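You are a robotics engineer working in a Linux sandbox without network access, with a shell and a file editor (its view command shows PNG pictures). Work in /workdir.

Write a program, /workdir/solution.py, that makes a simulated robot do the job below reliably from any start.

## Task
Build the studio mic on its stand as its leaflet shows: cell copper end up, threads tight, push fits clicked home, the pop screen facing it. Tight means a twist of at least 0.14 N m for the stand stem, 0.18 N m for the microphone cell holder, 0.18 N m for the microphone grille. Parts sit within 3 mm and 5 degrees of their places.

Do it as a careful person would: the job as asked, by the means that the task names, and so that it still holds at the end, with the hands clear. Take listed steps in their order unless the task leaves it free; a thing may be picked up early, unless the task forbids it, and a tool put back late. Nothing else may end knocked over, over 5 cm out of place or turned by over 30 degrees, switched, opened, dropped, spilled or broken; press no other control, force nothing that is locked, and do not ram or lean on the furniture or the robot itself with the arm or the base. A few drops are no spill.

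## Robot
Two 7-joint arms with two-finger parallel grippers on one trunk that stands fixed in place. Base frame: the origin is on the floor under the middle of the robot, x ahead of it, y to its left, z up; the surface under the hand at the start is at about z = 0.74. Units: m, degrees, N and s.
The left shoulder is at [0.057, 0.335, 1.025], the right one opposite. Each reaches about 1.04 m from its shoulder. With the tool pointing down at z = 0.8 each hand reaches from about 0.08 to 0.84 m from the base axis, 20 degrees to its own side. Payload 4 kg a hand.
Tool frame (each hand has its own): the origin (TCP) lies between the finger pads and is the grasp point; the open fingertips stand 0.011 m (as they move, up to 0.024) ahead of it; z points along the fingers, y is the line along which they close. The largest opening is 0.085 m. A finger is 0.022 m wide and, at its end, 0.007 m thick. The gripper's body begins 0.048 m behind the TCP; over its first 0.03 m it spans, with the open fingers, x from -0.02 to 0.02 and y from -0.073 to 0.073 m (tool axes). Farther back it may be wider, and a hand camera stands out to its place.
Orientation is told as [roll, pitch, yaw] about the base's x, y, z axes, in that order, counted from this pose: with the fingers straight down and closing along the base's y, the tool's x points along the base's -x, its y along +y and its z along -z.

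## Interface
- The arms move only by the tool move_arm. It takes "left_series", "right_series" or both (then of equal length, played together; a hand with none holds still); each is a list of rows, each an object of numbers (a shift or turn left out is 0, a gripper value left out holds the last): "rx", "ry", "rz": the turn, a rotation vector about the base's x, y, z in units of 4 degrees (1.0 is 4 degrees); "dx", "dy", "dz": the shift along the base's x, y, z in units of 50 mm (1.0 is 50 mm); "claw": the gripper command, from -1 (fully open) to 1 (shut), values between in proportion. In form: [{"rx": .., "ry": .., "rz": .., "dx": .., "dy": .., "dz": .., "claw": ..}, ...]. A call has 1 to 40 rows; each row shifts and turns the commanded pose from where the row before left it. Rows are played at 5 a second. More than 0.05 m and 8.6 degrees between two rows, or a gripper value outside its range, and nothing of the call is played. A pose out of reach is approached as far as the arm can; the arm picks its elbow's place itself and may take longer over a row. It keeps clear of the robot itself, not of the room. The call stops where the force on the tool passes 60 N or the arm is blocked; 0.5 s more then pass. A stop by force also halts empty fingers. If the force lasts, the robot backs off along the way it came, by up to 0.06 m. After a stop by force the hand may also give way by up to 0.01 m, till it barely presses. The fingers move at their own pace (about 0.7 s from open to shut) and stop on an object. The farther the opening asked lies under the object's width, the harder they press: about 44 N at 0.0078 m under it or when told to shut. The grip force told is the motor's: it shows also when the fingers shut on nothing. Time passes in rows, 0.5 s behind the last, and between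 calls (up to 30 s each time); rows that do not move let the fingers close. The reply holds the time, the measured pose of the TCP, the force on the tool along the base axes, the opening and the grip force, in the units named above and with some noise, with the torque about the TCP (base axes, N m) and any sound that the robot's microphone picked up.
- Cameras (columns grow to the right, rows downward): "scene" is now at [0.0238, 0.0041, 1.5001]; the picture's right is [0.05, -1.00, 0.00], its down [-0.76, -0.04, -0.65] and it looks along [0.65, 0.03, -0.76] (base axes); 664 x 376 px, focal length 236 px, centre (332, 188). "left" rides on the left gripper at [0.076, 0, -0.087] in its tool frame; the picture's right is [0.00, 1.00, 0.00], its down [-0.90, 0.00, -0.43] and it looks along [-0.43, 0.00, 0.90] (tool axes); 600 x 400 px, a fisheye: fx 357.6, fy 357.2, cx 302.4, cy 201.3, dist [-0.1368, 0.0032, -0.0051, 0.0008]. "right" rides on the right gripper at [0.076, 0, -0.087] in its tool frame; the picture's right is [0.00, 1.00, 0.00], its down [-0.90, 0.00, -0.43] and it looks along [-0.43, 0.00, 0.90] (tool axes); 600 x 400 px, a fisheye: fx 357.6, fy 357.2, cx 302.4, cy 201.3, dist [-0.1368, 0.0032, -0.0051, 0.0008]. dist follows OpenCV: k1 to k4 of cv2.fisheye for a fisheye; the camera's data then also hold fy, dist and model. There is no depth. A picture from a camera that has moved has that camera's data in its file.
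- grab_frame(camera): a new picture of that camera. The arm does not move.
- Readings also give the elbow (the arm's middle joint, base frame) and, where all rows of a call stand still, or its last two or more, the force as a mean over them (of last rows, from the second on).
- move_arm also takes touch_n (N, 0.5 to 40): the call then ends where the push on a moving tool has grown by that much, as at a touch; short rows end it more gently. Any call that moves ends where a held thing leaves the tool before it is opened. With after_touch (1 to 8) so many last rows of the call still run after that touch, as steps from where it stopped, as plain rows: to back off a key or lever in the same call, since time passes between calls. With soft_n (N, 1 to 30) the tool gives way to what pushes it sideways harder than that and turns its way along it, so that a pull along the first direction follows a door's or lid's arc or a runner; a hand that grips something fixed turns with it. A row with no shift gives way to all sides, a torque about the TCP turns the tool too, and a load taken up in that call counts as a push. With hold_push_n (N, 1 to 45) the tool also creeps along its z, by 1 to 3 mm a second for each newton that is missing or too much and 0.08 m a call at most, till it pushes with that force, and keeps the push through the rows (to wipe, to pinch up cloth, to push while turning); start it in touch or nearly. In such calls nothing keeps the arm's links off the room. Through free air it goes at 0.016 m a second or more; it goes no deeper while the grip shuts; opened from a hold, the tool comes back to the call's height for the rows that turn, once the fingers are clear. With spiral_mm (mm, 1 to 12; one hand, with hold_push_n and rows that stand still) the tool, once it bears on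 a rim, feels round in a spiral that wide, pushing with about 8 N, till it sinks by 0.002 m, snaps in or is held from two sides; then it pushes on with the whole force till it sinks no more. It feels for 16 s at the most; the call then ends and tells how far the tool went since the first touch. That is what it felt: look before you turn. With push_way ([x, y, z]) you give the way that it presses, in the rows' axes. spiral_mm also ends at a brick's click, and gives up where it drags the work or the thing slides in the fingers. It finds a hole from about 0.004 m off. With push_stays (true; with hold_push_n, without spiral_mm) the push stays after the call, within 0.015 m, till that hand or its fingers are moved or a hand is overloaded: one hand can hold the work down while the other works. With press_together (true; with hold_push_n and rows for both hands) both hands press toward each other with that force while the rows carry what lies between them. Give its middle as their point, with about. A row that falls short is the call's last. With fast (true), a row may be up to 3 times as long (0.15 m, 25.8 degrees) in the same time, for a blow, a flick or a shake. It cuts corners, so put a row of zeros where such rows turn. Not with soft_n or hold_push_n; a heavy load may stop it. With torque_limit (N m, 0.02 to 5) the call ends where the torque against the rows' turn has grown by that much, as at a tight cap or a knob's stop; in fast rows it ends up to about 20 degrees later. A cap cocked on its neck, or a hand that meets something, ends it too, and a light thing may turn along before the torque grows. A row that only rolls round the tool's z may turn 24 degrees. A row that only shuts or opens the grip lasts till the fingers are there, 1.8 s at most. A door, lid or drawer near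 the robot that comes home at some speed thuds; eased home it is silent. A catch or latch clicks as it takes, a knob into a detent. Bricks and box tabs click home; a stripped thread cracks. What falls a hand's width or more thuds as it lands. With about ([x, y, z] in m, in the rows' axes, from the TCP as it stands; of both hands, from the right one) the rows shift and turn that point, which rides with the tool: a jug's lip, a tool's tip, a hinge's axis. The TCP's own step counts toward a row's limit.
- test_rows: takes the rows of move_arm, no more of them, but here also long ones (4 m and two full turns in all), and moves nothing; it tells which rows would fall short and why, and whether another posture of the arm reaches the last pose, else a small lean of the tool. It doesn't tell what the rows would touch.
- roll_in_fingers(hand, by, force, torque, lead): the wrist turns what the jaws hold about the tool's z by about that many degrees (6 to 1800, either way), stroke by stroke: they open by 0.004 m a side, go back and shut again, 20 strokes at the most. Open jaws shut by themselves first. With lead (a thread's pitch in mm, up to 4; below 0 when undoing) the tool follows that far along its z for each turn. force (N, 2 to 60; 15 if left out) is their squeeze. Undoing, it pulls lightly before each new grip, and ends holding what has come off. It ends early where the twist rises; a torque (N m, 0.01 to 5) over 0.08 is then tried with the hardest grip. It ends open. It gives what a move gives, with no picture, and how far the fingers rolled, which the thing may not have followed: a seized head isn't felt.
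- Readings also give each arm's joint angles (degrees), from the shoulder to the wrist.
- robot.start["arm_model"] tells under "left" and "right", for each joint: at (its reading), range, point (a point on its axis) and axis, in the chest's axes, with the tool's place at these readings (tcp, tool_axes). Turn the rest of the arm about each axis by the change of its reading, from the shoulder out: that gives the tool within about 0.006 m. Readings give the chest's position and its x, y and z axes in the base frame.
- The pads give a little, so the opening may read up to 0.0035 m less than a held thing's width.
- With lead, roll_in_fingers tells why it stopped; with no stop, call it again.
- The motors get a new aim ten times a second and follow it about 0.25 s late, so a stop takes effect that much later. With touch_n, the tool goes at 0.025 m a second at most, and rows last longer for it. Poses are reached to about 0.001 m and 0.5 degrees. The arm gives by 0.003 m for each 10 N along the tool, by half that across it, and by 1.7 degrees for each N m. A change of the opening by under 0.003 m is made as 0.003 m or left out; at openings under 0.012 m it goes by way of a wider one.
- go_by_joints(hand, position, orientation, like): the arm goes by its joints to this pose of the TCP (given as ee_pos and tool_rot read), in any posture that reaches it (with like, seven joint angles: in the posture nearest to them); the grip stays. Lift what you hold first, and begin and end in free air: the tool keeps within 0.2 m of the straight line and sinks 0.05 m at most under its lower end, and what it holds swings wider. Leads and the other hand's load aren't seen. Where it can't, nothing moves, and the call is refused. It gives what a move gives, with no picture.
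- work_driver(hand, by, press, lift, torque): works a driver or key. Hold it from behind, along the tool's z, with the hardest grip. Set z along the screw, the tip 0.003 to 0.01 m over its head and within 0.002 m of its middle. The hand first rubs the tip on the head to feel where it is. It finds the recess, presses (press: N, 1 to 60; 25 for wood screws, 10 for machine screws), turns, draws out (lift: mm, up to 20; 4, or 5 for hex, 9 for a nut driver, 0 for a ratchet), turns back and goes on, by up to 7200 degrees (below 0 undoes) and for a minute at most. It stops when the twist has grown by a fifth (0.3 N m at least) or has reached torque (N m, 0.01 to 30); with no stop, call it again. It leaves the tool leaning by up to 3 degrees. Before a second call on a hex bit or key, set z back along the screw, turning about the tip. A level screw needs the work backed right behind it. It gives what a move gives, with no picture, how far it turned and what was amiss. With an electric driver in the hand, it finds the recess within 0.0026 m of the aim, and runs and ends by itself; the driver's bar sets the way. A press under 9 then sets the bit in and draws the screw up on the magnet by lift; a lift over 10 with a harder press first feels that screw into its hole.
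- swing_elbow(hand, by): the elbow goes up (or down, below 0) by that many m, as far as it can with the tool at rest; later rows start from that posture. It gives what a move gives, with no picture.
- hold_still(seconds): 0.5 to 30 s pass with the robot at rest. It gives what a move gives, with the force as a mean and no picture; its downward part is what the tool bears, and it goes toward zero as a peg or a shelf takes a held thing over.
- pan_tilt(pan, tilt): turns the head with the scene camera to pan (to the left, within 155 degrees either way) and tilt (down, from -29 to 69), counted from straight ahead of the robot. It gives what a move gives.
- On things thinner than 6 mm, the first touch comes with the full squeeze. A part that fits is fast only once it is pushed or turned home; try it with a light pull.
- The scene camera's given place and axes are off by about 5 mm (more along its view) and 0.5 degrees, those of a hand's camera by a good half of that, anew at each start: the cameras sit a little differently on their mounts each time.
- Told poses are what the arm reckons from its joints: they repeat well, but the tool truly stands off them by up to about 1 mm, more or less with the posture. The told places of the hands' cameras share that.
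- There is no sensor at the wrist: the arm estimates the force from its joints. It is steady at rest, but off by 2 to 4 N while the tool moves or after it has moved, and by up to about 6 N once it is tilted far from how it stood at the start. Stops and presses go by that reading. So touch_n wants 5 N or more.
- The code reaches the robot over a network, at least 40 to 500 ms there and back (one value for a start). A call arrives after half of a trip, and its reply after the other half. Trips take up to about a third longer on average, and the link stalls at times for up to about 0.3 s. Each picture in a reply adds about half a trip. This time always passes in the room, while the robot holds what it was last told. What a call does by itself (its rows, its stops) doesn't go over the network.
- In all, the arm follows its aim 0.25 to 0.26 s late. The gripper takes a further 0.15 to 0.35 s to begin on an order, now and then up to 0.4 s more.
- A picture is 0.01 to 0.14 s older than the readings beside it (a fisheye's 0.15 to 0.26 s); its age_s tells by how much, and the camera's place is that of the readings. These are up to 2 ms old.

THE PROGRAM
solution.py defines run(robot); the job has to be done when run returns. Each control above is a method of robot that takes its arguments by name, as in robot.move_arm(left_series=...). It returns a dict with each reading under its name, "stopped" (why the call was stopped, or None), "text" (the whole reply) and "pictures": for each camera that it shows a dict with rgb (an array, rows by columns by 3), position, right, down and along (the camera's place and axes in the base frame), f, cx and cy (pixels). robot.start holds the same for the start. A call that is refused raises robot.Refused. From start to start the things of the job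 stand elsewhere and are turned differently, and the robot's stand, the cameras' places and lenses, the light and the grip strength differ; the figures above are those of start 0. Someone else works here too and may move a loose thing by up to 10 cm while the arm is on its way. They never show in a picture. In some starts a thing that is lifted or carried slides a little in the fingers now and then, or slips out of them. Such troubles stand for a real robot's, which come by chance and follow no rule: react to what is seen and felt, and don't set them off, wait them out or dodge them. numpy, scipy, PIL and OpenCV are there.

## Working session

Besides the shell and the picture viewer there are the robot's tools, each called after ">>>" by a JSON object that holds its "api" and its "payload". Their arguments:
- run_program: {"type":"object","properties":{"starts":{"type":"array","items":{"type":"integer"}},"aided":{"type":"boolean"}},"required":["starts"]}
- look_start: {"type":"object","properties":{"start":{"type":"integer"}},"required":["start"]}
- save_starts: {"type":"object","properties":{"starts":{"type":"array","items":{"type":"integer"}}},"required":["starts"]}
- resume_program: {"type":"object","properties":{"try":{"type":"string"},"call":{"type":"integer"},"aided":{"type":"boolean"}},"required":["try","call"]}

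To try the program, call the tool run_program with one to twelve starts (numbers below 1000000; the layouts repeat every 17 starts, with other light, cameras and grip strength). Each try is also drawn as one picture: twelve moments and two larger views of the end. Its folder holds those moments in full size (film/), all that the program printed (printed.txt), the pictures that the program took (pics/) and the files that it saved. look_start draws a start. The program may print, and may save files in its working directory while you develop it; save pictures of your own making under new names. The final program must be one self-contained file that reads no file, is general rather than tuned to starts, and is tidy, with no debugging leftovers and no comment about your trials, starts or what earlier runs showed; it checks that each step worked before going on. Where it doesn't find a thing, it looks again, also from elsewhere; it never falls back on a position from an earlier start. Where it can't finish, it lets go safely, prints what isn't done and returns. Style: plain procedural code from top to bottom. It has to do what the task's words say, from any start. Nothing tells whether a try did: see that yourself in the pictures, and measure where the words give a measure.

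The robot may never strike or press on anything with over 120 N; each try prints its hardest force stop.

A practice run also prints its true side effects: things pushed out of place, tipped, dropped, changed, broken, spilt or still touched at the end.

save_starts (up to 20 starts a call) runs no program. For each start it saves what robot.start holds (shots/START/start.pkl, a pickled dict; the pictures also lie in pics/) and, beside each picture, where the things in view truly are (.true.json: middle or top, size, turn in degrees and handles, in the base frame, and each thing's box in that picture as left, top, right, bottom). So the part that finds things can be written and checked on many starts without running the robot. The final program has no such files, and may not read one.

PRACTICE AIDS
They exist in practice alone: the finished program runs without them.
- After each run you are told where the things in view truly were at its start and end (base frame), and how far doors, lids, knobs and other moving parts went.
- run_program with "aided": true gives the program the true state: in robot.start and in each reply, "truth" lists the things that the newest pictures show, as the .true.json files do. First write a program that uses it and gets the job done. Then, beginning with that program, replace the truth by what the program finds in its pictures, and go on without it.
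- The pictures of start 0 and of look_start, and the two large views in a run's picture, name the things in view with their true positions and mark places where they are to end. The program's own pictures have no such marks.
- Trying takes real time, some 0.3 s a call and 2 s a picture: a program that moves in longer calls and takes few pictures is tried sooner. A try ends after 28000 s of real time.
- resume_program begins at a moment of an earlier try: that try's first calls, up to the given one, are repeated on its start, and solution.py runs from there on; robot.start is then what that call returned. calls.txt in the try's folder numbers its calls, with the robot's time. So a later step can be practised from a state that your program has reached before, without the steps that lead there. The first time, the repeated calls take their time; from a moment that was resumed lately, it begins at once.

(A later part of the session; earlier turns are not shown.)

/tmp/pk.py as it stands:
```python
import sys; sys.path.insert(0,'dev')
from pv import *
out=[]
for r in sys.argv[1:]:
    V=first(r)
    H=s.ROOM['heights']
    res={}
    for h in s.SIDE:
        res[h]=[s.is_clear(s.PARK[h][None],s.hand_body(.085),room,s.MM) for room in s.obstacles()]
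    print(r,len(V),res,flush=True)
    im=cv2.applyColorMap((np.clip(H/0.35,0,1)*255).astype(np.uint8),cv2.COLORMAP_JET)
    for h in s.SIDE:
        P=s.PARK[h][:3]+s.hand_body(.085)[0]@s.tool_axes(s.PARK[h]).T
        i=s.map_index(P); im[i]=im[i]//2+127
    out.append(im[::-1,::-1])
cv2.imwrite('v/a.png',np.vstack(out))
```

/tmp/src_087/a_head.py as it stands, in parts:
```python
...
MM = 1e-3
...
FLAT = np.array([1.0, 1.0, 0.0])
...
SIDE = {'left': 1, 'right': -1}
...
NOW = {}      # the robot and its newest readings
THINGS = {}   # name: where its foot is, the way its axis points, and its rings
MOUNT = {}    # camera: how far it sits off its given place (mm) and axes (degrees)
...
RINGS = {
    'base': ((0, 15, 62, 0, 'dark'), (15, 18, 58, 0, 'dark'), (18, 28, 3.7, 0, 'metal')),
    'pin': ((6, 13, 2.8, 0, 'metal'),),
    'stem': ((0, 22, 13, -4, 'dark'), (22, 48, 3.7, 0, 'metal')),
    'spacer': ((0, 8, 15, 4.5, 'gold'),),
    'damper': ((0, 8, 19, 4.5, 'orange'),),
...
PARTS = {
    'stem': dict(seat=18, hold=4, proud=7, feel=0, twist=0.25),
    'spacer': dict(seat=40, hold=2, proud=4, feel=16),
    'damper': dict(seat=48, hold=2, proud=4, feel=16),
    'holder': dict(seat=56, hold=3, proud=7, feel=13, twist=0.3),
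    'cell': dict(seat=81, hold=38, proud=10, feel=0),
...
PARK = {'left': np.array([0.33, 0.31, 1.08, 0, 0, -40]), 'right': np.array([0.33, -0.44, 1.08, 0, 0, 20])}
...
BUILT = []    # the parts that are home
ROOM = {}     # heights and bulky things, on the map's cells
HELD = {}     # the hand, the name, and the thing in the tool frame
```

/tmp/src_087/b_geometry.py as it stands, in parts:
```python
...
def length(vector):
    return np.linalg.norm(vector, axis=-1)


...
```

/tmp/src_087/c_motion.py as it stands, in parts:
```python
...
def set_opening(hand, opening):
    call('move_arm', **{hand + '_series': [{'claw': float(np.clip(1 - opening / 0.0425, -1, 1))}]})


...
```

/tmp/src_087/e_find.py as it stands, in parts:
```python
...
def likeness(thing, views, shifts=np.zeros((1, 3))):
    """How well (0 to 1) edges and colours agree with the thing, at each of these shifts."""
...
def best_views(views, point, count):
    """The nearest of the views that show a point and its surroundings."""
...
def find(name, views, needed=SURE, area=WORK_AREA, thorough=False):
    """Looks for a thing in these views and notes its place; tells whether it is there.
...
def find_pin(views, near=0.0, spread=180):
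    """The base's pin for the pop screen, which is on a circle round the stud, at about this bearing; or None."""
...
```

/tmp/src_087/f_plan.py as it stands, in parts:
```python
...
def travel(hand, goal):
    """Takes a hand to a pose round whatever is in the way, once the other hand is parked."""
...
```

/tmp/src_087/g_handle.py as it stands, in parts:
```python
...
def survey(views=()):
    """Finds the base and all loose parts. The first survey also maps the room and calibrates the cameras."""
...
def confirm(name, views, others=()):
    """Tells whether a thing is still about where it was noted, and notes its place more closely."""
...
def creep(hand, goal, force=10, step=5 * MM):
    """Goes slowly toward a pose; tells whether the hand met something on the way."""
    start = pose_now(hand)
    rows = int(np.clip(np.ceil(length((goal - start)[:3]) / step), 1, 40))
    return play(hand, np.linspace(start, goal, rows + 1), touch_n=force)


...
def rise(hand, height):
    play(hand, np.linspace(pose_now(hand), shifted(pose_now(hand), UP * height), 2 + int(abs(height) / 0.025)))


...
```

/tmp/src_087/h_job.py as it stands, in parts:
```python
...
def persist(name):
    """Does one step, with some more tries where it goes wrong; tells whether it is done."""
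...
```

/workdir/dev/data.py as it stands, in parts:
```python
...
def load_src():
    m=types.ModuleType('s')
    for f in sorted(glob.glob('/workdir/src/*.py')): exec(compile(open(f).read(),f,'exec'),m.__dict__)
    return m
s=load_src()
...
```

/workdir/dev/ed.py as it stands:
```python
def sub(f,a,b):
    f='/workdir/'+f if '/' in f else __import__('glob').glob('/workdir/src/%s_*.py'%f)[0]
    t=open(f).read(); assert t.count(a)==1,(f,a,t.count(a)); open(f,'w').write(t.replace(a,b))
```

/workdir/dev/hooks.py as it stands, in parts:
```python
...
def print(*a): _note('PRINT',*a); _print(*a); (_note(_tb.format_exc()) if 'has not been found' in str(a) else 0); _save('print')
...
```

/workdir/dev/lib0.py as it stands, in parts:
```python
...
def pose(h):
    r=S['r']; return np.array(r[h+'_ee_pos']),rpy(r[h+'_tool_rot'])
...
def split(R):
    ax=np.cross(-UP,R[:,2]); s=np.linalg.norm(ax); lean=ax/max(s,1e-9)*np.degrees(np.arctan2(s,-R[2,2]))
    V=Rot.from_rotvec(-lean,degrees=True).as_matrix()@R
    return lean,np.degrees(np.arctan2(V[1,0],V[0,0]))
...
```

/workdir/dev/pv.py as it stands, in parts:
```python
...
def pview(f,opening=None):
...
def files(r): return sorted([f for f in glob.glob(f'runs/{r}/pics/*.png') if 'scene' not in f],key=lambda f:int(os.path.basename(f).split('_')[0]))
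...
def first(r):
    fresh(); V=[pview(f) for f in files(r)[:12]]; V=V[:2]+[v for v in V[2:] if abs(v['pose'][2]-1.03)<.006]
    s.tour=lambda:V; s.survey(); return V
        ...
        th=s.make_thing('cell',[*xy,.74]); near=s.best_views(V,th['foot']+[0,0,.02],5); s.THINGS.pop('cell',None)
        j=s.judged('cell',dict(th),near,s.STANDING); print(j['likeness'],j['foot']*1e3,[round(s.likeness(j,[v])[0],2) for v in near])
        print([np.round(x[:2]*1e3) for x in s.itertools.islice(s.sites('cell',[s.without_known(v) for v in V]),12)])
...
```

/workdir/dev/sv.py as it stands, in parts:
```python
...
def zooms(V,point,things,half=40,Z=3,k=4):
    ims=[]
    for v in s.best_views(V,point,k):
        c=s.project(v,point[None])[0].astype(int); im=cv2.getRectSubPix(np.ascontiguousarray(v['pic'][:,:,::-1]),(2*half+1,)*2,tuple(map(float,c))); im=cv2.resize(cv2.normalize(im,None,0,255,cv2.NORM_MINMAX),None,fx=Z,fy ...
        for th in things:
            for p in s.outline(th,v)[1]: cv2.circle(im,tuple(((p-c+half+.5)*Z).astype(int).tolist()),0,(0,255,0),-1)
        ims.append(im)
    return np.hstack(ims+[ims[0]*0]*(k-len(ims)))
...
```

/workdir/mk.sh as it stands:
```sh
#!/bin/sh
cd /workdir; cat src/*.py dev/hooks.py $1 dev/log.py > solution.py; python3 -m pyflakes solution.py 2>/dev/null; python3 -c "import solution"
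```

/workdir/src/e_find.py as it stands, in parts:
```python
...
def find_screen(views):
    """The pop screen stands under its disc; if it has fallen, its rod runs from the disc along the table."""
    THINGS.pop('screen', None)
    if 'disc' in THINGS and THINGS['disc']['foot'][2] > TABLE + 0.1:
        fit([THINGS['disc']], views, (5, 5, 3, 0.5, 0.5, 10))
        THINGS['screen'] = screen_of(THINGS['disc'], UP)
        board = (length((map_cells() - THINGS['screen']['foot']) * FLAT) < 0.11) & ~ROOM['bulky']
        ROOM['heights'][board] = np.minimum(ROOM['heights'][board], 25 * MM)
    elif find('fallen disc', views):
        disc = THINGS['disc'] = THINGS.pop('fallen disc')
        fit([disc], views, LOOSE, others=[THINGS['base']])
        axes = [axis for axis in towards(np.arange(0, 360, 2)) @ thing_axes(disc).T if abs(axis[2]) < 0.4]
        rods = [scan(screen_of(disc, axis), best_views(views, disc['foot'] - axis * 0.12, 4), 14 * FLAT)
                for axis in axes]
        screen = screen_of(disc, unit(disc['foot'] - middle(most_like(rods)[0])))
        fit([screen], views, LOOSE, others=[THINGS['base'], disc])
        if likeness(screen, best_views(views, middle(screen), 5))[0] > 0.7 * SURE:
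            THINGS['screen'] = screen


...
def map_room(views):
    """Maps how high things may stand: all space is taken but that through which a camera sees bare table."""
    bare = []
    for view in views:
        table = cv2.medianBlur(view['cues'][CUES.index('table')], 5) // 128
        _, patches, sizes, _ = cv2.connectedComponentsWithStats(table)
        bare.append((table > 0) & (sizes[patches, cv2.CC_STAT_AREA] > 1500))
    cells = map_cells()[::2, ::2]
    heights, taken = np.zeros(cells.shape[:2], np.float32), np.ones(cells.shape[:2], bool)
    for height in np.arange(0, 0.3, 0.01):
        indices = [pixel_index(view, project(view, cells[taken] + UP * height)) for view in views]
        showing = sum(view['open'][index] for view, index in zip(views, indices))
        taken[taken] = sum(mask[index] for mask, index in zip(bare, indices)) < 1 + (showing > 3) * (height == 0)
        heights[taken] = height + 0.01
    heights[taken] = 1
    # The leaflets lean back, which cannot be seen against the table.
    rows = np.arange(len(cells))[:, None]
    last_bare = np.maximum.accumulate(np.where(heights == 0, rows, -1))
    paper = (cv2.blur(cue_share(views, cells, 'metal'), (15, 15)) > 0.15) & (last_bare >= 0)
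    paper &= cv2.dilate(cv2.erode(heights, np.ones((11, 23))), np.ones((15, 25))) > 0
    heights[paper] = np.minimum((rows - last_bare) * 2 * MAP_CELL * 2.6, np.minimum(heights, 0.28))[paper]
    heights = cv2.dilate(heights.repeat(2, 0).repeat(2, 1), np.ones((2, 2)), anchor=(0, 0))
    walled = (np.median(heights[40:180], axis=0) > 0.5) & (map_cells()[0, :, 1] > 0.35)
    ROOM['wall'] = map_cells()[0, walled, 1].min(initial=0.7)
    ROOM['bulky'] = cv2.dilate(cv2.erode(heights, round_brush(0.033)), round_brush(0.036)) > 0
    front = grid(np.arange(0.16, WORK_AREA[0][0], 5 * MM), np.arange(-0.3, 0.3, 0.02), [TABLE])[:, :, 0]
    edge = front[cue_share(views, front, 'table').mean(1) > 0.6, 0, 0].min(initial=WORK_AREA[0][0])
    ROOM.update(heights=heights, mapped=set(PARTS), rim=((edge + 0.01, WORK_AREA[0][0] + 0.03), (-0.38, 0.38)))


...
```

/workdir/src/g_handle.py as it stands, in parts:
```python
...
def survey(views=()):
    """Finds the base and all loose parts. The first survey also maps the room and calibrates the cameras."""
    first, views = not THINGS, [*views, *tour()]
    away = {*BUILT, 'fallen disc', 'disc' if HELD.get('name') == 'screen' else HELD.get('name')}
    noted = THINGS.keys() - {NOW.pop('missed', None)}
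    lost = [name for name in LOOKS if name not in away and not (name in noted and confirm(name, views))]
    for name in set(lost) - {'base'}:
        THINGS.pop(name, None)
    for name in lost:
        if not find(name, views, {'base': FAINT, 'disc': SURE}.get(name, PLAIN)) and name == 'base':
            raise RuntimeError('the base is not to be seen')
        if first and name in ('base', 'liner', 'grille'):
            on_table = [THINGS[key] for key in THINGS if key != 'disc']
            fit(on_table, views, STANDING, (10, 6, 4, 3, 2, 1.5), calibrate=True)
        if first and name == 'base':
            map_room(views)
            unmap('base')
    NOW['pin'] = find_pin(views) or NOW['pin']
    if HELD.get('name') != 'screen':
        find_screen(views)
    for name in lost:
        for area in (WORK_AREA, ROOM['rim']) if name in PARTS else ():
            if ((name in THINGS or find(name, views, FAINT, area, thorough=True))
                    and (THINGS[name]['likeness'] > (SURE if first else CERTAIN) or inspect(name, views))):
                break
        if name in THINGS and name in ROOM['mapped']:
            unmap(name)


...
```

```bash
cd /workdir && sed -n '1185,1215p;1259,1272p;1316,1331p' runs/087_start214/calls.txt | tr '\n' ';'; cat > /tmp/s214.py <<'E'
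import sys; sys.path.insert(0,'dev')
from pv import *
F={int(os.path.basename(f).split('_')[0]):f for f in files('087_start214')}
ims=[cv2.resize(cv2.imread(F[n]),(450,300)) for n in (1189,1244,1252,1304,1334,1357,1360,1363,1685)]
cv2.imwrite('v/a.png',np.vstack([np.hstack(ims[i:i+3]) for i in (0,3,6)]))
E
python3 /tmp/s214.py
```

```text
1185 2307.8 s move_arm;1186 2309.1 s hold_still;1187 2309.3 s grab_frame;1188 2311.5 s move_arm;1189 2312.7 s hold_still;1190 2312.9 s grab_frame;1191 2314.9 s move_arm;1192 2315.9 s move_arm;1193 2316.8 s move_arm;1194 2317.8 s move_arm;1195 2320.1 s move_arm;1196 2322.3 s move_arm;1197 2324.3 s move_arm;1198 2326.2 s move_arm;1199 2327.2 s swing_elbow;1200 2329.2 s move_arm;1201 2331.0 s move_arm;1202 2332.2 s hold_still;1203 2332.4 s grab_frame;1204 2334.4 s move_arm;1205 2335.6 s hold_still;1206 2335.8 s grab_frame;1207 2338.2 s move_arm;1208 2339.4 s hold_still;1209 2339.7 s grab_frame;1210 2342.8 s move_arm;1211 2345.0 s move_arm;1212 2346.2 s hold_still;1213 2346.5 s grab_frame;1214 2348.7 s move_arm;1215 2350.6 s move_arm;1259 2416.9 s move_arm;1260 2418.6 s move_arm;1261 2419.8 s hold_still;1262 2420.1 s grab_frame;1263 2422.3 s move_arm;1264 2423.5 s hold_still;1265 2423.7 s grab_frame;1266 2425.9 s move_arm;1267 2427.1 s hold_still;1268 2427.3 s grab_frame;1269 2430.4 s move_arm;1270 2432.6 s move_arm;1271 2433.8 s hold_still;1272 2434.0 s grab_frame;1316 2508.9 s move_arm;1317 2510.8 s move_arm;1318 2512.0 s hold_still;1319 2512.2 s grab_frame;1320 2514.3 s move_arm;1321 2515.6 s hold_still;1322 2515.8 s grab_frame;1323 2518.0 s move_arm;1324 2519.2 s hold_still;1325 2519.4 s grab_frame;1326 2521.8 s move_arm;1327 2523.0 s swing_elbow;1328 2525.2 s move_arm;1329 2526.4 s swing_elbow;1330 2527.6 s hold_still;1331 2527.8 s grab_frame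;
```

View /workdir/v/a.png

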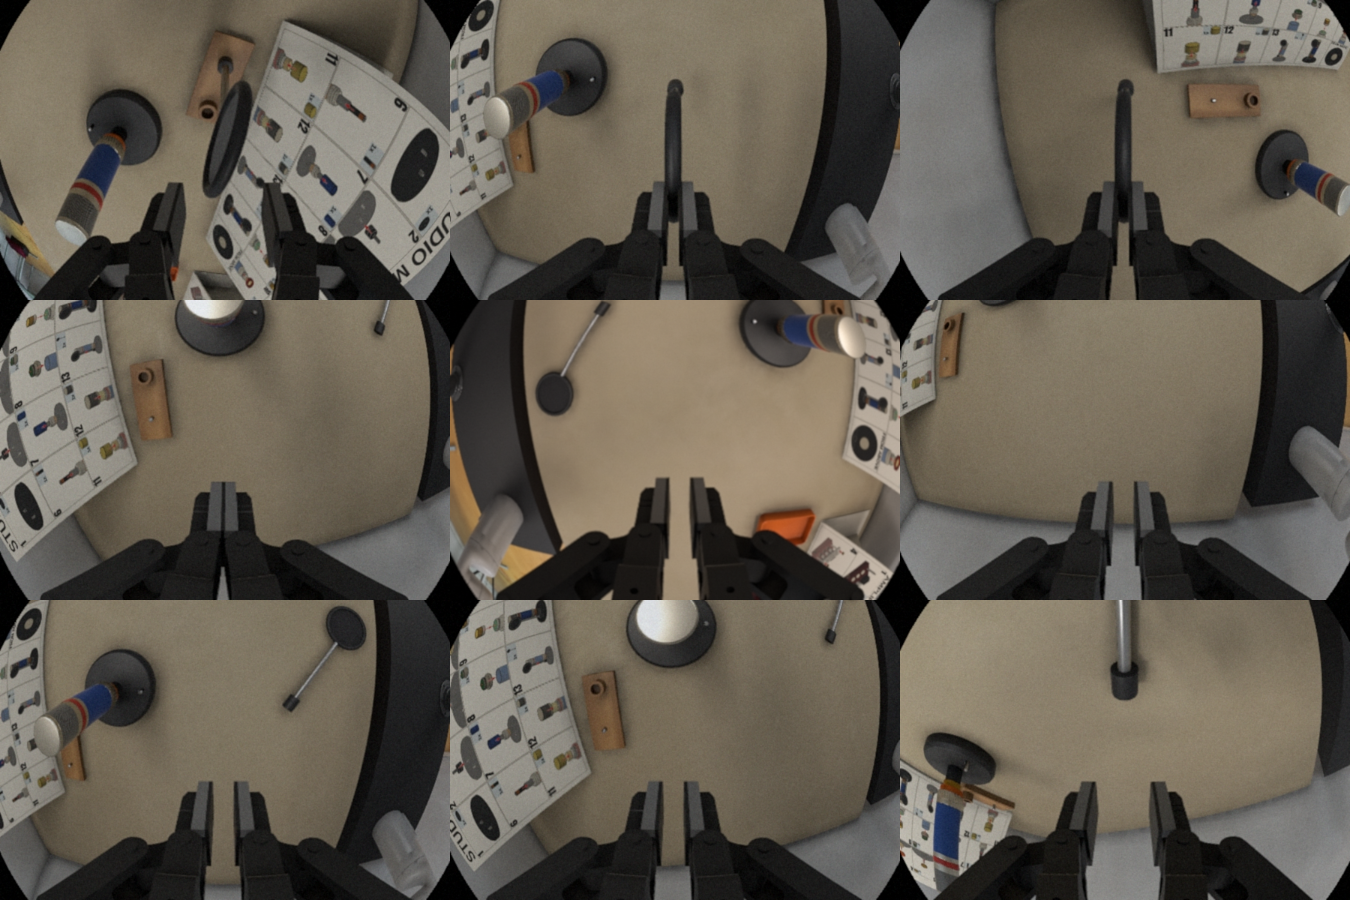

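```bash
cd /workdir && cat > /tmp/s214.py <<'E'
import sys; sys.path.insert(0,'dev')
from pv import *
r='087_start214'
F=files(r)[2:]
G=[l.split() for l in open(f'runs/{r}/calls.txt') if 'grab_frame' in l]
print(len(F),len(G))
for f,g in zip(F[::-1],G[::-1]):
    n=int(os.path.basename(f).split('_')[0])
    if 1150<n<1275: print(n,g[0],end='; ')
print()
V=first(r); print(s.ROOM['rim'])
N={int(os.path.basename(f).split('_')[0]):f for f in F}
for k in list(s.THINGS):
    if k!='base': del s.THINGS[k]
for lo,hi in ((1331,1375),(1389,1439),(1452,1497),(1512,1557),(1571,1620),(1633,1677)):
    V=[pview(N[n]) for n in N if lo<=n<=hi]
    for area in (s.WORK_AREA,s.ROOM['rim']):
        ok=s.find('fallen disc',V,0.1,area); t=s.THINGS.pop('fallen disc',None)
        print(lo,ok,t and (np.round(t['foot'],3),round(t['likeness'],2),t['axis']),flush=True)
E
python3 /tmp/s214.py; cat dev/hooks.py dev/log.py
```

```text
206 206
1272 1203; 1259 1190; 1256 1187; 1252 1183; 1247 1179; 1244 1176; 1241 1173; 1234 1166; 1230 1162; 1225 1157; 1221 1153; 1218 1150; 1215 1147; 1189 1121; 1165 1098; 
((np.float64(0.21000000000000005), 0.29000000000000004), (-0.38, 0.38))
1331 True (array([ 0.26, -0.07,  0.74]), np.float64(0.95), array([-0., -0.,  1.]))
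1331 True (array([ 0.26, -0.07,  0.74]), np.float64(0.95), array([-0., -0.,  1.]))
1389 True (array([ 0.26, -0.07,  0.74]), np.float64(0.95), array([-0., -0.,  1.]))
1389 True (array([ 0.26, -0.07,  0.74]), np.float64(0.95), array([-0., -0.,  1.]))
1452 True (array([ 0.26, -0.07,  0.74]), np.float64(0.95), array([-0., -0.,  1.]))
1452 True (array([ 0.26, -0.07,  0.74]), np.float64(0.95), array([-0., -0.,  1.]))
1512 True (array([ 0.26, -0.07,  0.74]), np.float64(0.94), array([-0., -0.,  1.]))
1512 True (array([ 0.26, -0.07,  0.74]), np.float64(0.94), array([-0., -0.,  1.]))
1571 True (array([ 0.26, -0.07,  0.74]), np.float64(0.95), array([-0., -0.,  1.]))
1571 True (array([ 0.26, -0.07,  0.74]), np.float64(0.95), array([-0., -0.,  1.]))
1633 True (array([ 0.26, -0.07,  0.74]), np.float64(0.94), array([-0., -0.,  1.]))
1633 True (array([ 0.26, -0.07,  0.74]), np.float64(0.94), array([-0., -0.,  1.]))

# ---- dev hooks
import pickle as _pk, traceback as _tb
_T={}
def _note(*a):
    line='# '+' '.join(str(x) for x in a); r=NOW['robot']; r._f.write(line+'\n'); r._f.flush()
    with open('notes.txt','a') as f: f.write('%d %.0f %s\n'%(r._n,NOW['time_s'],line[2:]))
def _mm(v): return str(np.round(np.asarray(v)*1e3,1).tolist()).replace(', ',',')
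def _truth():
    for x in NOW.get('truth') or []:
        n=x['name'].split()[-1]; _T['preamp' if n=='preamplifier' else n]=x
def _err(n,thing):
    _truth()
    if n not in _T: return '?'
    t=_T[n]; c=np.array(t['centre'])
    if n in('base','screen'): return _mm(thing['foot']-np.r_[c[:2],t['foot_top_z'][0]])+' tilt%.1f yaw%.0f'%(t['tilt'],t['yaw'])
    return _mm(middle(thing)-c)+' tilt%.1f'%t['tilt']
def _hook(name,after=None,before=None):
    f=globals()[name]
    def g(*a,**k):
        if before: before(*a,**k)
        r=f(*a,**k)
        if after: after(r,*a,**k)
        return r
    globals()[name]=g
def _save(tag):
    _pk.dump((THINGS,MOUNT,ROOM,HELD,BUILT,{k:v for k,v in NOW.items() if k not in('robot','pictures')}),open('state_%s_%d.pkl'%(tag,NOW['robot']._n),'wb'))
_print=print
def print(*a): _note('PRINT',*a); _print(*a); (_note(_tb.format_exc()) if 'has not been found' in str(a) else 0); _save('print')
_hook('persist',before=lambda n:(_note('STEP',n),_save(n)))
_hook('survey',lambda r,*a:_note('survey missing',[n for n in LOOKS if n not in THINGS and n not in BUILT]))
_hook('confirm',lambda r,n,v,*a:len(v)==1 and _note(' confirm',n,bool(r),'%.2f'%likeness(THINGS[n],v)[0],_err(n,THINGS[n])))
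_hook('check_hold',lambda r,v:_note(' hold',HELD['name'],bool(r),'%.2f'%likeness(held_now(),[v])[0],_mm(HELD['thing']['foot']),_err(HELD['name'],held_now())))
_hook('take',before=lambda n,g,**k:_note('take',n,g['hand'],np.round(g['pose'][3:]).tolist(),'c%.1f'%g['cost']))
_hook('put_down',lambda r,*a,**k:_note('put',a,'%.4f'%r))
_hook('line_up',lambda r,n,t:(_truth(),n in _T and t in _T and _note('lineup',n,'relerr',_mm((r-held_now()['foot'])[:2]-(np.array(_T[t]['centre'])-_T[n]['centre'])[:2]),'crown-whole',_mm((r-THINGS[t]['foot'])[:2]))))
_hook('feel_in',lambda r,top,*a:_note('in',HELD['name'],_mm(held_now()['foot']-top*FLAT-UP*TABLE)))
_hook('feel_top',lambda r,n:_note('top',n,'%.1f'%(r[1]*1e3),'LOOSE' if NOW['loose'] else ''))
TRIES=6
_hook('sag',lambda r,v:_note(' sag',HELD['name'],'%.1f'%(r*1e3),'ref',_mm(HELD.get('first seen',HELD['thing'])['foot']),'true',_err(HELD['name'],held_now())))

class Logged:
    def __init__(s,r):
        s._r=r; s.start=r.start; s.Refused=r.Refused; s._f=open('log.txt','w'); s._n=0; s._all=[]
    def __getattr__(s,name):
        def f(**kw):
            try: r=getattr(s._r,name)(**kw)
            except s._r.Refused as e:
                s._f.write('REFUSED %s %s\n'%(name,e)); s._f.flush(); raise
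            s._n+=1
            hs=[h for h in('left','right') if h+'_series' in kw or kw.get('hand')==h]
            std=('time_s','left_','right_','chest','head','left joints','right joints')
            extra=' / '.join(l.split('; the commanded')[0] for l in r['text'].splitlines() if not l.startswith(std))
            o='%d %s %s %s'%(s._n,r.get('time_s',''),name,' '.join('%s=%s'%(k,len(v) if k.endswith('series') else np.round(v,3).tolist() if not isinstance(v,(str,bool)) else v) for k,v in kw.items()))
            for h in hs:
                if h+'_ee_pos' in r: o+=' p%s r%s q%s ey%.2f F%s Mz%s w%s'%(r[h+'_ee_pos'],r[h+'_tool_rot'],np.round(r[h+'_joint angles']).astype(int).tolist(),r[h+'_elbow'][1],r[h+'_wrist_force'],r[h+'_moment'][2],r[h+'_gripper_width'])
            s._f.write(o.replace(', ',',').replace('_series','')+(' | '+extra if name!='grab_frame' else '')+'\n'); s._f.flush()
            import pickle
            with open('all.pkl','ab') as g: pickle.dump((s._n,name,kw,{k:v for k,v in r.items() if k!='pictures'},{c:{k:v for k,v in p.items() if k!='rgb'} for c,p in r['pictures'].items()}),g)
            for c,p in r['pictures'].items(): cv2.imwrite('c%04d.png'%s._n,p['rgb'][:,:,::-1],[cv2.IMWRITE_PNG_COMPRESSION,1])
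            return r
        return f
_run=run
def run(robot): _run(Logged(robot))
```

```bash
cd /workdir && sed -n '1119,1147p' runs/087_start214/calls.txt | tr '\n' ';'; cat > /tmp/s214.py <<'E'
import sys; sys.path.insert(0,'dev')
from pv import *
r='087_start214'
F=files(r)[2:]
V=first(r)
N={int(os.path.basename(f).split('_')[0]):f for f in F}
print(s.THINGS['screen']['foot'],s.THINGS['screen']['face'],s.THINGS['base']['foot'],s.NOW['pin']['foot'], pview(N[1189])['pose'])
for k in list(s.THINGS):
    if k!='base': del s.THINGS[k]
V=[pview(N[n]) for n in N if 1331<=n<=1375]
s.find('base',V,.3); print(s.THINGS['base']['foot'])
for name,part in s.PARTS.items():
    if name!='screen':
        s.BUILT.append(name)
        rings=[(low + part['seat'], high + part['seat'], *rest) for low, high, *rest in s.RINGS[name]]
        s.THINGS['base']['rings']=s.RINGS['base']=sorted([*s.RINGS['base'],*rings],key=lambda ring: ring[1])
for lo,hi in ((1272,1316),(1331,1375),(1389,1439),(1452,1497),(1512,1557),(1571,1620),(1633,1677)):
    V=[pview(N[n]) for n in N if lo<=n<=hi]
    s.tour=lambda:V
    s.survey()
    print(lo,{k:(np.round(t['foot'],3),np.round(t['axis'],2),round(t.get('likeness',-1),2)) for k,t in s.THINGS.items()},flush=True)
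    s.THINGS.pop('screen',None)
E
python3 /tmp/s214.py
```

```text
1119 2211.5 s move_arm;1120 2212.7 s hold_still;1121 2213.0 s grab_frame;1122 2214.1 s move_arm;1123 2217.0 s move_arm;1124 2217.9 s move_arm;1125 2218.8 s move_arm;1126 2219.7 s move_arm;1127 2220.7 s move_arm;1128 2221.6 s move_arm;1129 2223.1 s move_arm;1130 2224.3 s move_arm;1131 2225.9 s move_arm;1132 2227.8 s move_arm;1133 2229.7 s move_arm;1134 2231.6 s move_arm;1135 2233.5 s move_arm;1136 2235.5 s move_arm;1137 2236.7 s swing_elbow;1138 2238.1 s move_arm;1139 2239.0 s move_arm;1140 2239.9 s move_arm;1141 2241.5 s move_arm;1142 2243.3 s move_arm;1143 2245.1 s move_arm;1144 2247.7 s move_arm;1145 2249.4 s move_arm;1146 2250.6 s hold_still;1147 2250.9 s grab_frame;[0.73 0.16 0.75] [ 0.98 -0.18 -0.  ] [0.61 0.03 0.74] [0.56 0.03 0.76] [  0.73   0.15   0.99 -10.03  -2.66 104.68]
[0.61 0.03 0.74]
1272 {'base': (array([0.61, 0.03, 0.74]), array([-0.,  0.,  1.]), np.float64(0.78)), 'disc': (array([ 0.26, -0.07,  0.74]), array([-0.03, -0.03,  1.  ]), np.float64(0.96)), 'screen': (array([0.36, 0.06, 0.75]), array([-0.59, -0.81, -0.02]), -1)}
1331 {'base': (array([0.61, 0.03, 0.74]), array([0., 0., 1.]), np.float64(0.81)), 'disc': (array([0.5 , 0.43, 0.77]), array([-0.98,  0.18, -0.04]), np.float64(0.74))}
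1389 {'base': (array([0.61, 0.03, 0.74]), array([0., 0., 1.]), np.float64(0.79)), 'disc': (array([ 0.26, -0.07,  0.74]), array([-0.03, -0.02,  1.  ]), np.float64(0.95)), 'screen': (array([0.36, 0.06, 0.75]), array([-0.58, -0.81, -0.04]), -1)}
1452 {'base': (array([0.61, 0.03, 0.74]), array([0., 0., 1.]), np.float64(0.78)), 'disc': (array([0.48, 0.4 , 0.78]), array([ 0.98, -0.18,  0.05]), np.float64(0.87))}
1512 {'base': (array([0.61, 0.03, 0.74]), array([0., 0., 1.]), np.float64(0.79)), 'disc': (array([ 0.26, -0.07,  0.74]), array([-0.03, -0.02,  1.  ]), np.float64(0.94)), 'screen': (array([0.36, 0.06, 0.75]), array([-0.56, -0.83, -0.02]), -1)}
1571 {'base': (array([0.61, 0.03, 0.74]), array([-0., -0.,  1.]), np.float64(0.79)), 'disc': (array([0.41, 0.46, 0.78]), array([ 1.  , -0.01, -0.01]), np.float64(0.71)), 'screen': (array([0.4 , 0.62, 0.72]), array([ 0.05, -0.94,  0.32]), -1)}
1633 {'base': (array([0.61, 0.03, 0.74]), array([-0.,  0.,  1.]), np.float64(0.8)), 'disc': (array([ 0.26, -0.07,  0.74]), array([-0.03, -0.02,  1.  ]), np.float64(0.94)), 'screen': (array([0.36, 0.06, 0.75]), array([-0.59, -0.81, -0.02]), -1)}
```

```bash
cd /workdir && cat >> /tmp/s214.py <<'E'
E
sed -i '/^for lo,hi in ((1272/,$d' /tmp/s214.py && cp /tmp/s214.py /tmp/b214.py && cat >> /tmp/s214.py <<'E'
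from sv import zooms
rows=[]
for lo,hi in ((1272,1316),(1331,1375),(1389,1439),(1452,1497)):
    V=[pview(N[n]) for n in N if lo<=n<=hi]
    s.tour=lambda:V
    s.survey()
    d=s.THINGS['disc']; print(lo,d['foot'],[(v['n'],v['opening'],round(s.likeness(d,[v])[0],2)) for v in s.best_views(V,d['foot'],5)])
    rows.append(zooms(V,d['foot'],[d],60,2,5))
    s.THINGS.pop('screen',None)
cv2.imwrite('v/a.png',np.vstack(rows))
E
python3 /tmp/s214.py
```

```text
[0.73 0.16 0.75] [ 0.98 -0.18 -0.  ] [0.61 0.03 0.74] [0.56 0.03 0.76] [  0.73   0.15   0.99 -10.03  -2.66 104.68]
[0.61 0.03 0.74]
1272 [ 0.26 -0.07  0.74] [(1301, np.float64(0.01), np.float64(0.96)), (1275, np.float64(0.016), np.float64(0.97)), (1291, np.float64(0.022), np.float64(0.97)), (1278, np.float64(0.016), np.float64(0.95)), (1287, np.float64(0.026000000000000002), np.float64(0.97))]
1331 [0.5  0.43 0.77] [(1360, np.float64(0.024), np.float64(0.86))]
1389 [ 0.26 -0.08  0.74] [(1422, np.float64(0.022), np.float64(0.98)), (1392, np.float64(0.016), np.float64(0.97)), (1411, np.float64(0.022), np.float64(0.96)), (1395, np.float64(0.016), np.float64(0.95)), (1407, np.float64(0.026000000000000002), np.float64(0.97))]
1452 [0.49 0.4  0.77] [(1480, np.float64(0.024), np.float64(0.88))]
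```

View /workdir/v/a.png

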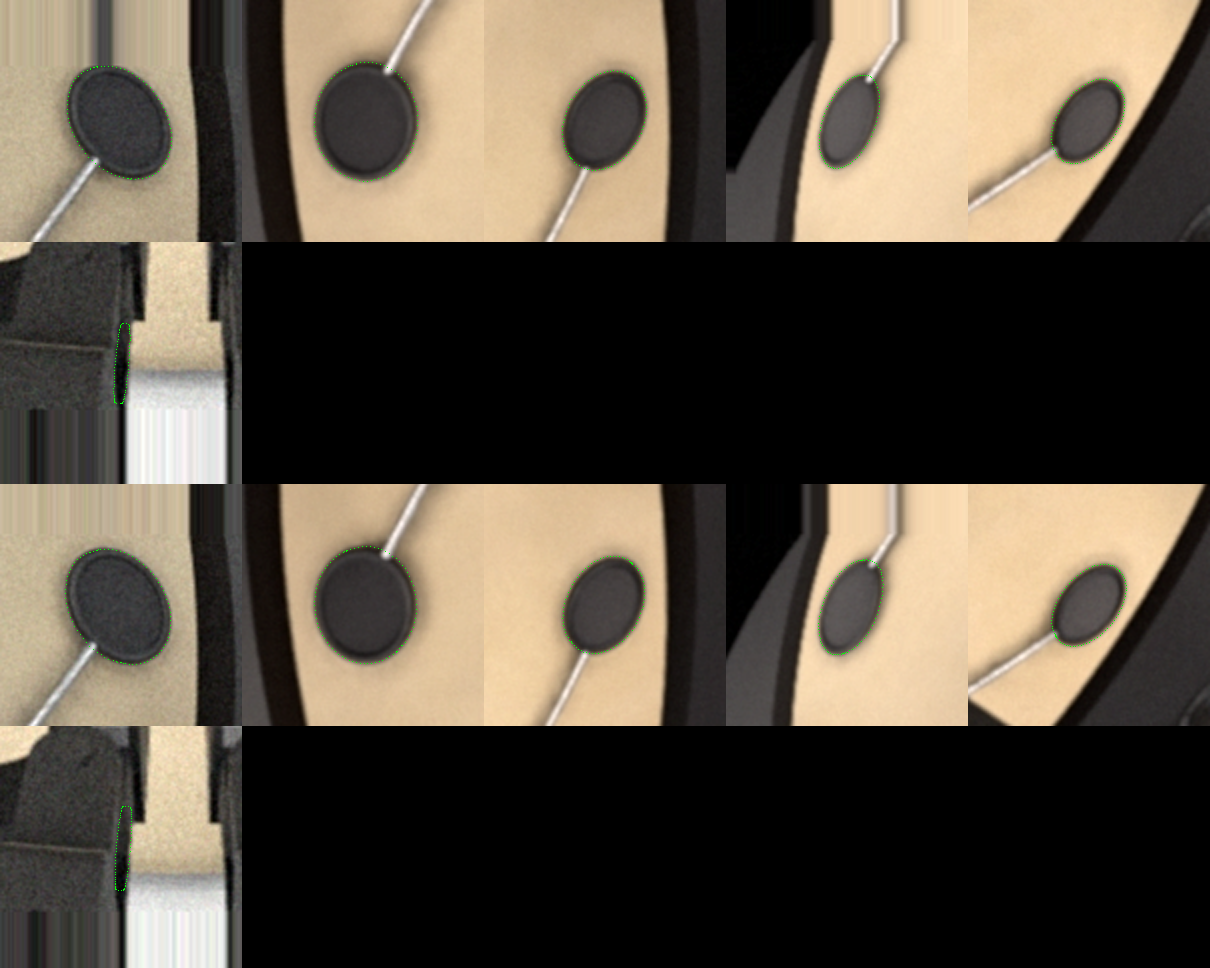

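```bash
cd /workdir && cp /tmp/b214.py /tmp/s214.py && cat >> /tmp/s214.py <<'E'
_find=s.find
def find(name,*a,**k):
    r=_find(name,*a,**k); print('  find',name,r,r and (np.round(s.THINGS[name]['foot'],3),round(s.THINGS[name]['likeness'],2))); return r
s.find=find
for lo,hi in ((1331,1375),(1389,1439),(1452,1497),(1512,1557),(1571,1620),(1633,1677)):
    V=[pview(N[n],0.0105 if 'left' in N[n] else 0.013) for n in N if lo<=n<=hi]
    s.tour=lambda:V
    s.survey()
    print(lo,{k:(np.round(t['foot'],3),np.round(t['axis'],2),round(t.get('likeness',-1),2)) for k,t in s.THINGS.items()},flush=True)
E
python3 /tmp/s214.py
```

```text
[0.73 0.16 0.75] [ 0.98 -0.18 -0.  ] [0.61 0.03 0.74] [0.56 0.03 0.76] [  0.73   0.15   0.99 -10.03  -2.66 104.68]
[0.61 0.03 0.74]
  find disc False False
  find fallen disc True (array([ 0.26, -0.07,  0.74]), np.float64(0.95))
1331 {'base': (array([0.61, 0.03, 0.74]), array([ 0., -0.,  1.]), np.float64(0.81)), 'disc': (array([ 0.26, -0.07,  0.74]), array([-0.03, -0.03,  1.  ]), np.float64(0.95)), 'screen': (array([0.36, 0.06, 0.75]), array([-0.59, -0.81, -0.03]), -1)}
  find fallen disc False False
1389 {'base': (array([0.61, 0.03, 0.74]), array([0., 0., 1.]), np.float64(0.8)), 'disc': (array([ 0.26, -0.07,  0.74]), array([-0.03, -0.03,  1.  ]), np.float64(0.96))}
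  find fallen disc True (array([0.56, 0.03, 0.78]), np.float64(0.56))
1452 {'base': (array([0.61, 0.03, 0.74]), array([ 0., -0.,  1.]), np.float64(0.78)), 'disc': (array([0.56, 0.03, 0.78]), array([ 1.  , -0.05,  0.06]), np.float64(0.56))}
  find disc False False
  find fallen disc True (array([ 0.26, -0.07,  0.74]), np.float64(0.94))
1512 {'base': (array([0.61, 0.03, 0.74]), array([ 0., -0.,  1.]), np.float64(0.79)), 'disc': (array([ 0.26, -0.07,  0.74]), array([-0.03, -0.03,  1.  ]), np.float64(0.94)), 'screen': (array([0.36, 0.06, 0.75]), array([-0.56, -0.83, -0.01]), -1)}
  find fallen disc True (array([0.63, 0.06, 0.78]), np.float64(0.61))
1571 {'base': (array([0.61, 0.03, 0.74]), array([ 0., -0.,  1.]), np.float64(0.79)), 'disc': (array([0.63, 0.06, 0.77]), array([0.6 , 0.71, 0.37]), np.float64(0.61))}
  find disc False False
  find fallen disc True (array([ 0.26, -0.07,  0.74]), np.float64(0.94))
1633 {'base': (array([0.61, 0.03, 0.74]), array([-0., -0.,  1.]), np.float64(0.8)), 'disc': (array([ 0.26, -0.07,  0.74]), array([-0.03, -0.02,  1.  ]), np.float64(0.94)), 'screen': (array([0.36, 0.06, 0.75]), array([-0.59, -0.81, -0.02]), -1)}
```

```bash
cd /workdir && PYTHONPATH=dev python3 - <<'E'
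from ed import sub
import glob
def which(txt):
    return [f for f in glob.glob('src/*.py') if txt in open(f).read()][0].split('/')[1][0]
a="""        ROOM['heights'][board] = np.minimum(ROOM['heights'][board], 25 * MM)
    elif find('fallen disc', views):
"""
sub(which(a),a,"""        ROOM['heights'][board] = np.minimum(ROOM['heights'][board], 25 * MM)
        return
    THINGS.pop('disc', None)
    if find('fallen disc', views):
""")
a="""    heights[taken] = 1
"""
sub(which(a),a,"""    parked = np.any([length((cells - pose[:3]) * FLAT) < 0.13 for pose in PARK.values()], axis=0)
    heights[taken & ~parked] = 1    # where the hands have been parked, nothing is that tall
""")
E
python3 /tmp/pk.py 088_start221 && python3 /tmp/s214.py | grep -v find
cat > solution.py <<'E'
def run(robot):
    print(robot.start['text'])
E
```

```text
088_start221 12 {'left': [True, True, True], 'right': [True, True, True]}
[0.73 0.16 0.75] [ 0.98 -0.18 -0.  ] [0.61 0.03 0.74] [0.56 0.03 0.76] [  0.73   0.15   0.99 -10.03  -2.66 104.68]
[0.61 0.03 0.74]
1331 {'base': (array([0.61, 0.03, 0.74]), array([ 0., -0.,  1.]), np.float64(0.81)), 'disc': (array([ 0.26, -0.07,  0.74]), array([-0.03, -0.03,  1.  ]), np.float64(0.95)), 'screen': (array([0.36, 0.06, 0.75]), array([-0.59, -0.81, -0.03]), -1)}
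1389 {'base': (array([0.61, 0.03, 0.74]), array([0., 0., 1.]), np.float64(0.8)), 'disc': (array([ 0.26, -0.07,  0.74]), array([-0.03, -0.03,  1.  ]), np.float64(0.95)), 'screen': (array([0.36, 0.06, 0.75]), array([-0.59, -0.81, -0.03]), -1)}
1452 {'base': (array([0.61, 0.03, 0.74]), array([ 0., -0.,  1.]), np.float64(0.78)), 'disc': (array([ 0.26, -0.07,  0.74]), array([-0.03, -0.03,  1.  ]), np.float64(0.95)), 'screen': (array([0.35, 0.06, 0.75]), array([-0.59, -0.81, -0.02]), -1)}
1512 {'base': (array([0.61, 0.03, 0.74]), array([ 0., -0.,  1.]), np.float64(0.79)), 'disc': (array([ 0.26, -0.07,  0.74]), array([-0.03, -0.03,  1.  ]), np.float64(0.94)), 'screen': (array([0.36, 0.06, 0.75]), array([-0.56, -0.83, -0.01]), -1)}
1571 {'base': (array([0.61, 0.03, 0.74]), array([ 0., -0.,  1.]), np.float64(0.79)), 'disc': (array([ 0.26, -0.07,  0.74]), array([-0.03, -0.03,  1.  ]), np.float64(0.95)), 'screen': (array([0.35, 0.06, 0.75]), array([-0.57, -0.82, -0.02]), -1)}
1633 {'base': (array([0.61, 0.03, 0.74]), array([-0., -0.,  1.]), np.float64(0.8)), 'disc': (array([ 0.26, -0.07,  0.74]), array([-0.03, -0.02,  1.  ]), np.float64(0.94)), 'screen': (array([0.36, 0.06, 0.75]), array([-0.59, -0.81, -0.02]), -1)}
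```

>>> {"api": "resume_program", "payload": {"try": "087_start214", "call": 1138}}

```text
start 214: the program ran to its end; ended at 2238 s after 0 calls; force stops 0; side effects: mc pop is still touched; picture: runs/089_start214/film.png
truly, at the start (base frame, m): microphone stand base middle [0.608, 0.027, 0.755], turned -95.0 degrees; brass spacer middle [0.461, 0.144, 0.744], turned -68.0 degrees; orange rubber damper middle [0.666, -0.121, 0.744], turned -103.0 degrees; copper-topped cell middle [0.534, 0.257, 0.765], turned 159.0 degrees; red trim ring middle [0.453, 0.316, 0.744], turned 145.0 degrees; yellow foam liner middle [0.642, -0.209, 0.754], turned -72.0 degrees; stand stem middle [0.49, -0.28, 0.753], turned -93.0 degrees; microphone cell holder middle [0.42, -0.069, 0.761], turned -163.0 degrees; blue microphone sleeve middle [0.769, -0.246, 0.761], turned -147.0 degrees; microphone preamplifier middle [0.618, 0.166, 0.759], turned -42.0 degrees; microphone capsule middle [0.533, -0.086, 0.751], turned 149.0 degrees; microphone grille middle [0.464, -0.161, 0.763], turned -56.0 degrees; pop screen middle [0.73, 0.156, 0.855], turned -95.0 degrees; brass thumb nut middle [0.595, -0.463, 0.895], turned -90.0 degrees
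truly, at the end (base frame, m): microphone stand base middle [0.608, 0.026, 0.755], turned -96.0 degrees; brass spacer middle [0.607, 0.026, 0.784], turned -75.0 degrees; orange rubber damper middle [0.609, 0.027, 0.792], turned -92.0 degrees; copper-topped cell middle [0.609, 0.026, 0.846], turned 137.0 degrees; red trim ring middle [0.608, 0.026, 0.89], turned 78.0 degrees; yellow foam liner middle [0.608, 0.026, 0.919], turned 25.0 degrees; stand stem middle [0.608, 0.026, 0.782], turned -153.0 degrees; microphone cell holder middle [0.608, 0.026, 0.826], turned 17.0 degrees; blue microphone sleeve middle [0.608, 0.026, 0.847], turned -64.0 degrees; microphone preamplifier middle [0.608, 0.026, 0.893], turned 33.0 degrees; microphone capsule middle [0.608, 0.026, 0.916], turned -179.0 degrees; microphone grille middle [0.608, 0.026, 0.918], turned 39.0 degrees; pop screen middle [0.539, 0.041, 0.86], turned 85.0 degrees; peg board middle [0.729, 0.131, 0.754], turned -96.0 degrees; brass thumb nut middle [0.595, -0.463, 0.895], turned -90.0 degrees; valve guard middle [0.595, -0.56, 0.881], turned -90.0 degrees
time_s: 2238.1
left_ee_pos: [0.5252, 0.0336, 0.9756]
left_tool_rot: [-0.7, -10.5, 85.1]
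left_wrist_force: [-1.8, -0.6, 15.1]
left_mean force: [-1.78, -0.55, 15.13]
left_moment: [0.75, -0.62, 0.03]
left_gripper_width: 0.0069
left_grip_force: 43.3
left_joint angles: [28.6, 41.4, -19.0, 62.0, 21.2, 84.8, 48.1]
left_elbow: [0.306, 0.203, 1.3419]
right_ee_pos: [0.3302, -0.4389, 1.0809]
right_tool_rot: [0.0, 0.2, -159.9]
right_wrist_force: [0.2, 0.6, -3.3]
right_mean force: [0.08, 0.61, -3.28]
right_moment: [0.04, -0.07, 0.32]
right_gripper_width: 0.0099
right_grip_force: 0.1
right_joint angles: [6.6, -3.7, 27.1, 103.4, 1.6, 79.8, 40.3]
right_elbow: [0.036, -0.3391, 1.4449]
right joints allow a turn about the tool's z of: [210.0, -130.0]
chest position: [-0.0003, 0.0001, 1.025]
chest axes: [[1.0, 0.0, 0.0003], [0.0, 1.0, 0.0], [-0.0003, 0.0, 1.0]]
head pan, tilt: [8.8, 50.9]
```

```bash
cd /workdir && PYTHONPATH=dev python3 - <<'E'
from ed import sub
sub('h',"opening=8 * MM, rise=MM, cost=abs(turn) / 60 - 50 * gap)","opening=8 * MM, rise=0.03, cost=abs(turn) / 60 - 50 * gap)")
sub('h',"""    travel(hand, beside['pose'])
    view, before""","""    travel(hand, beside['above'])
    if creep(hand, beside['pose']):
        raise RuntimeError('the pop screen has slid in the fingers')
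    view, before""")
E
cat > /tmp/st214.py <<'E'
import sys; sys.path.insert(0,'dev')
from pv import *
r='087_start214'
F=files(r)[2:]
V=first(r)
N={int(os.path.basename(f).split('_')[0]):f for f in F}
for k in list(s.THINGS):
    if k not in('base','disc','screen'): del s.THINGS[k]
V=[pview(N[n],.012) for n in N if 1331<=n<=1375]
for name,part in s.PARTS.items():
    if name!='screen':
        s.BUILT.append(name)
        rings=[(low + part['seat'], high + part['seat'], *rest) for low, high, *rest in s.RINGS[name]]
        s.THINGS['base']['rings']=s.RINGS['base']=sorted([*s.RINGS['base'],*rings],key=lambda ring: ring[1])
print(s.confirm('base',V)); pin=s.find_pin(V)
pickle.dump((s.THINGS,s.MOUNT,s.ROOM,s.BUILT,pin),open('/workdir/st214.pkl','wb'))
import base64,zlib
blob=base64.b85encode(zlib.compress(open('/workdir/st214.pkl','rb').read())).decode()
os.remove('/workdir/st214.pkl')
open('/tmp/x214.py','w').write('''
import base64,zlib
BLOB=%r
def run(robot):
    NOW.update(robot.start, robot=robot, chance=np.random.default_rng(0), whim=0.0, loose=False, pin=None, haven={})
    t,m,r,b,pin=_pk.loads(zlib.decompress(base64.b85decode(BLOB)))
    THINGS.update(t); MOUNT.update(m); ROOM.update(r); BUILT.extend(b); NOW['pin']=pin; RINGS['base']=THINGS['base']['rings']
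    global lift_out
    real=lift_out
    def once():
        global lift_out
        lift_out=real
        h=HELD['hand']; held=dict(HELD); HELD.clear()
        set_opening(h,.02); rise(h,.030); set_opening(h,0); HELD.update(held)
        real()
    lift_out=once
    print(persist('screen'))
    for hand in SIDE: travel(hand,PARK[hand])
'''%blob)
E
python3 /tmp/st214.py && ./mk.sh /tmp/x214.py
```

```text
True
```

>>> {"api": "resume_program", "payload": {"try": "087_start214", "call": 1119}}

```text
start 214: the program ran to its end; ended at 2413 s after 143 calls; force stops 0; side effects: none; picture: runs/090_start214/film.png
truly, at the start (base frame, m): microphone stand base middle [0.608, 0.027, 0.755], turned -95.0 degrees; brass spacer middle [0.461, 0.144, 0.744], turned -68.0 degrees; orange rubber damper middle [0.666, -0.121, 0.744], turned -103.0 degrees; copper-topped cell middle [0.534, 0.257, 0.765], turned 159.0 degrees; red trim ring middle [0.453, 0.316, 0.744], turned 145.0 degrees; yellow foam liner middle [0.642, -0.209, 0.754], turned -72.0 degrees; stand stem middle [0.49, -0.28, 0.753], turned -93.0 degrees; microphone cell holder middle [0.42, -0.069, 0.761], turned -163.0 degrees; blue microphone sleeve middle [0.769, -0.246, 0.761], turned -147.0 degrees; microphone preamplifier middle [0.618, 0.166, 0.759], turned -42.0 degrees; microphone capsule middle [0.533, -0.086, 0.751], turned 149.0 degrees; microphone grille middle [0.464, -0.161, 0.763], turned -56.0 degrees; pop screen middle [0.73, 0.156, 0.855], turned -95.0 degrees; brass thumb nut middle [0.595, -0.463, 0.895], turned -90.0 degrees
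truly, at the end (base frame, m): microphone stand base middle [0.608, 0.026, 0.755], turned -96.0 degrees; red trim ring middle [0.608, 0.026, 0.89], turned 78.0 degrees; stand stem middle [0.608, 0.026, 0.782], turned -153.0 degrees; microphone cell holder middle [0.608, 0.026, 0.826], turned 17.0 degrees; blue microphone sleeve middle [0.608, 0.026, 0.847], turned -64.0 degrees; microphone preamplifier middle [0.608, 0.026, 0.893], turned 33.0 degrees; microphone grille middle [0.608, 0.026, 0.918], turned 39.0 degrees; pop screen middle [0.562, 0.031, 0.861], turned -93.0 degrees; brass thumb nut middle [0.595, -0.463, 0.895], turned -90.0 degrees; valve guard middle [0.595, -0.56, 0.881], turned -90.0 degrees; valve middle [0.595, -0.51, 0.828], turned -90.0 degrees; valve middle [0.595, -0.56, 0.828], turned -90.0 degrees; brass thumb nut middle [0.595, -0.657, 0.895], turned -90.0 degrees; valve middle [0.595, -0.61, 0.828], turned -90.0 degrees; valve amplifier volume knob middle [0.55, -0.648, 0.767], turned to 0.0 degrees (shut -135.0, open 135.0); valve amplifier middle [0.627, -0.56, 0.82], turned -90.0 degrees
truly, parts that move: valve amplifier volume knob turns from -135 (shut) to 135 (open) degrees: 0 at the start, 0 to 0 on the way, 0 at the end
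screen: the screen has slid in the fingers
True
```

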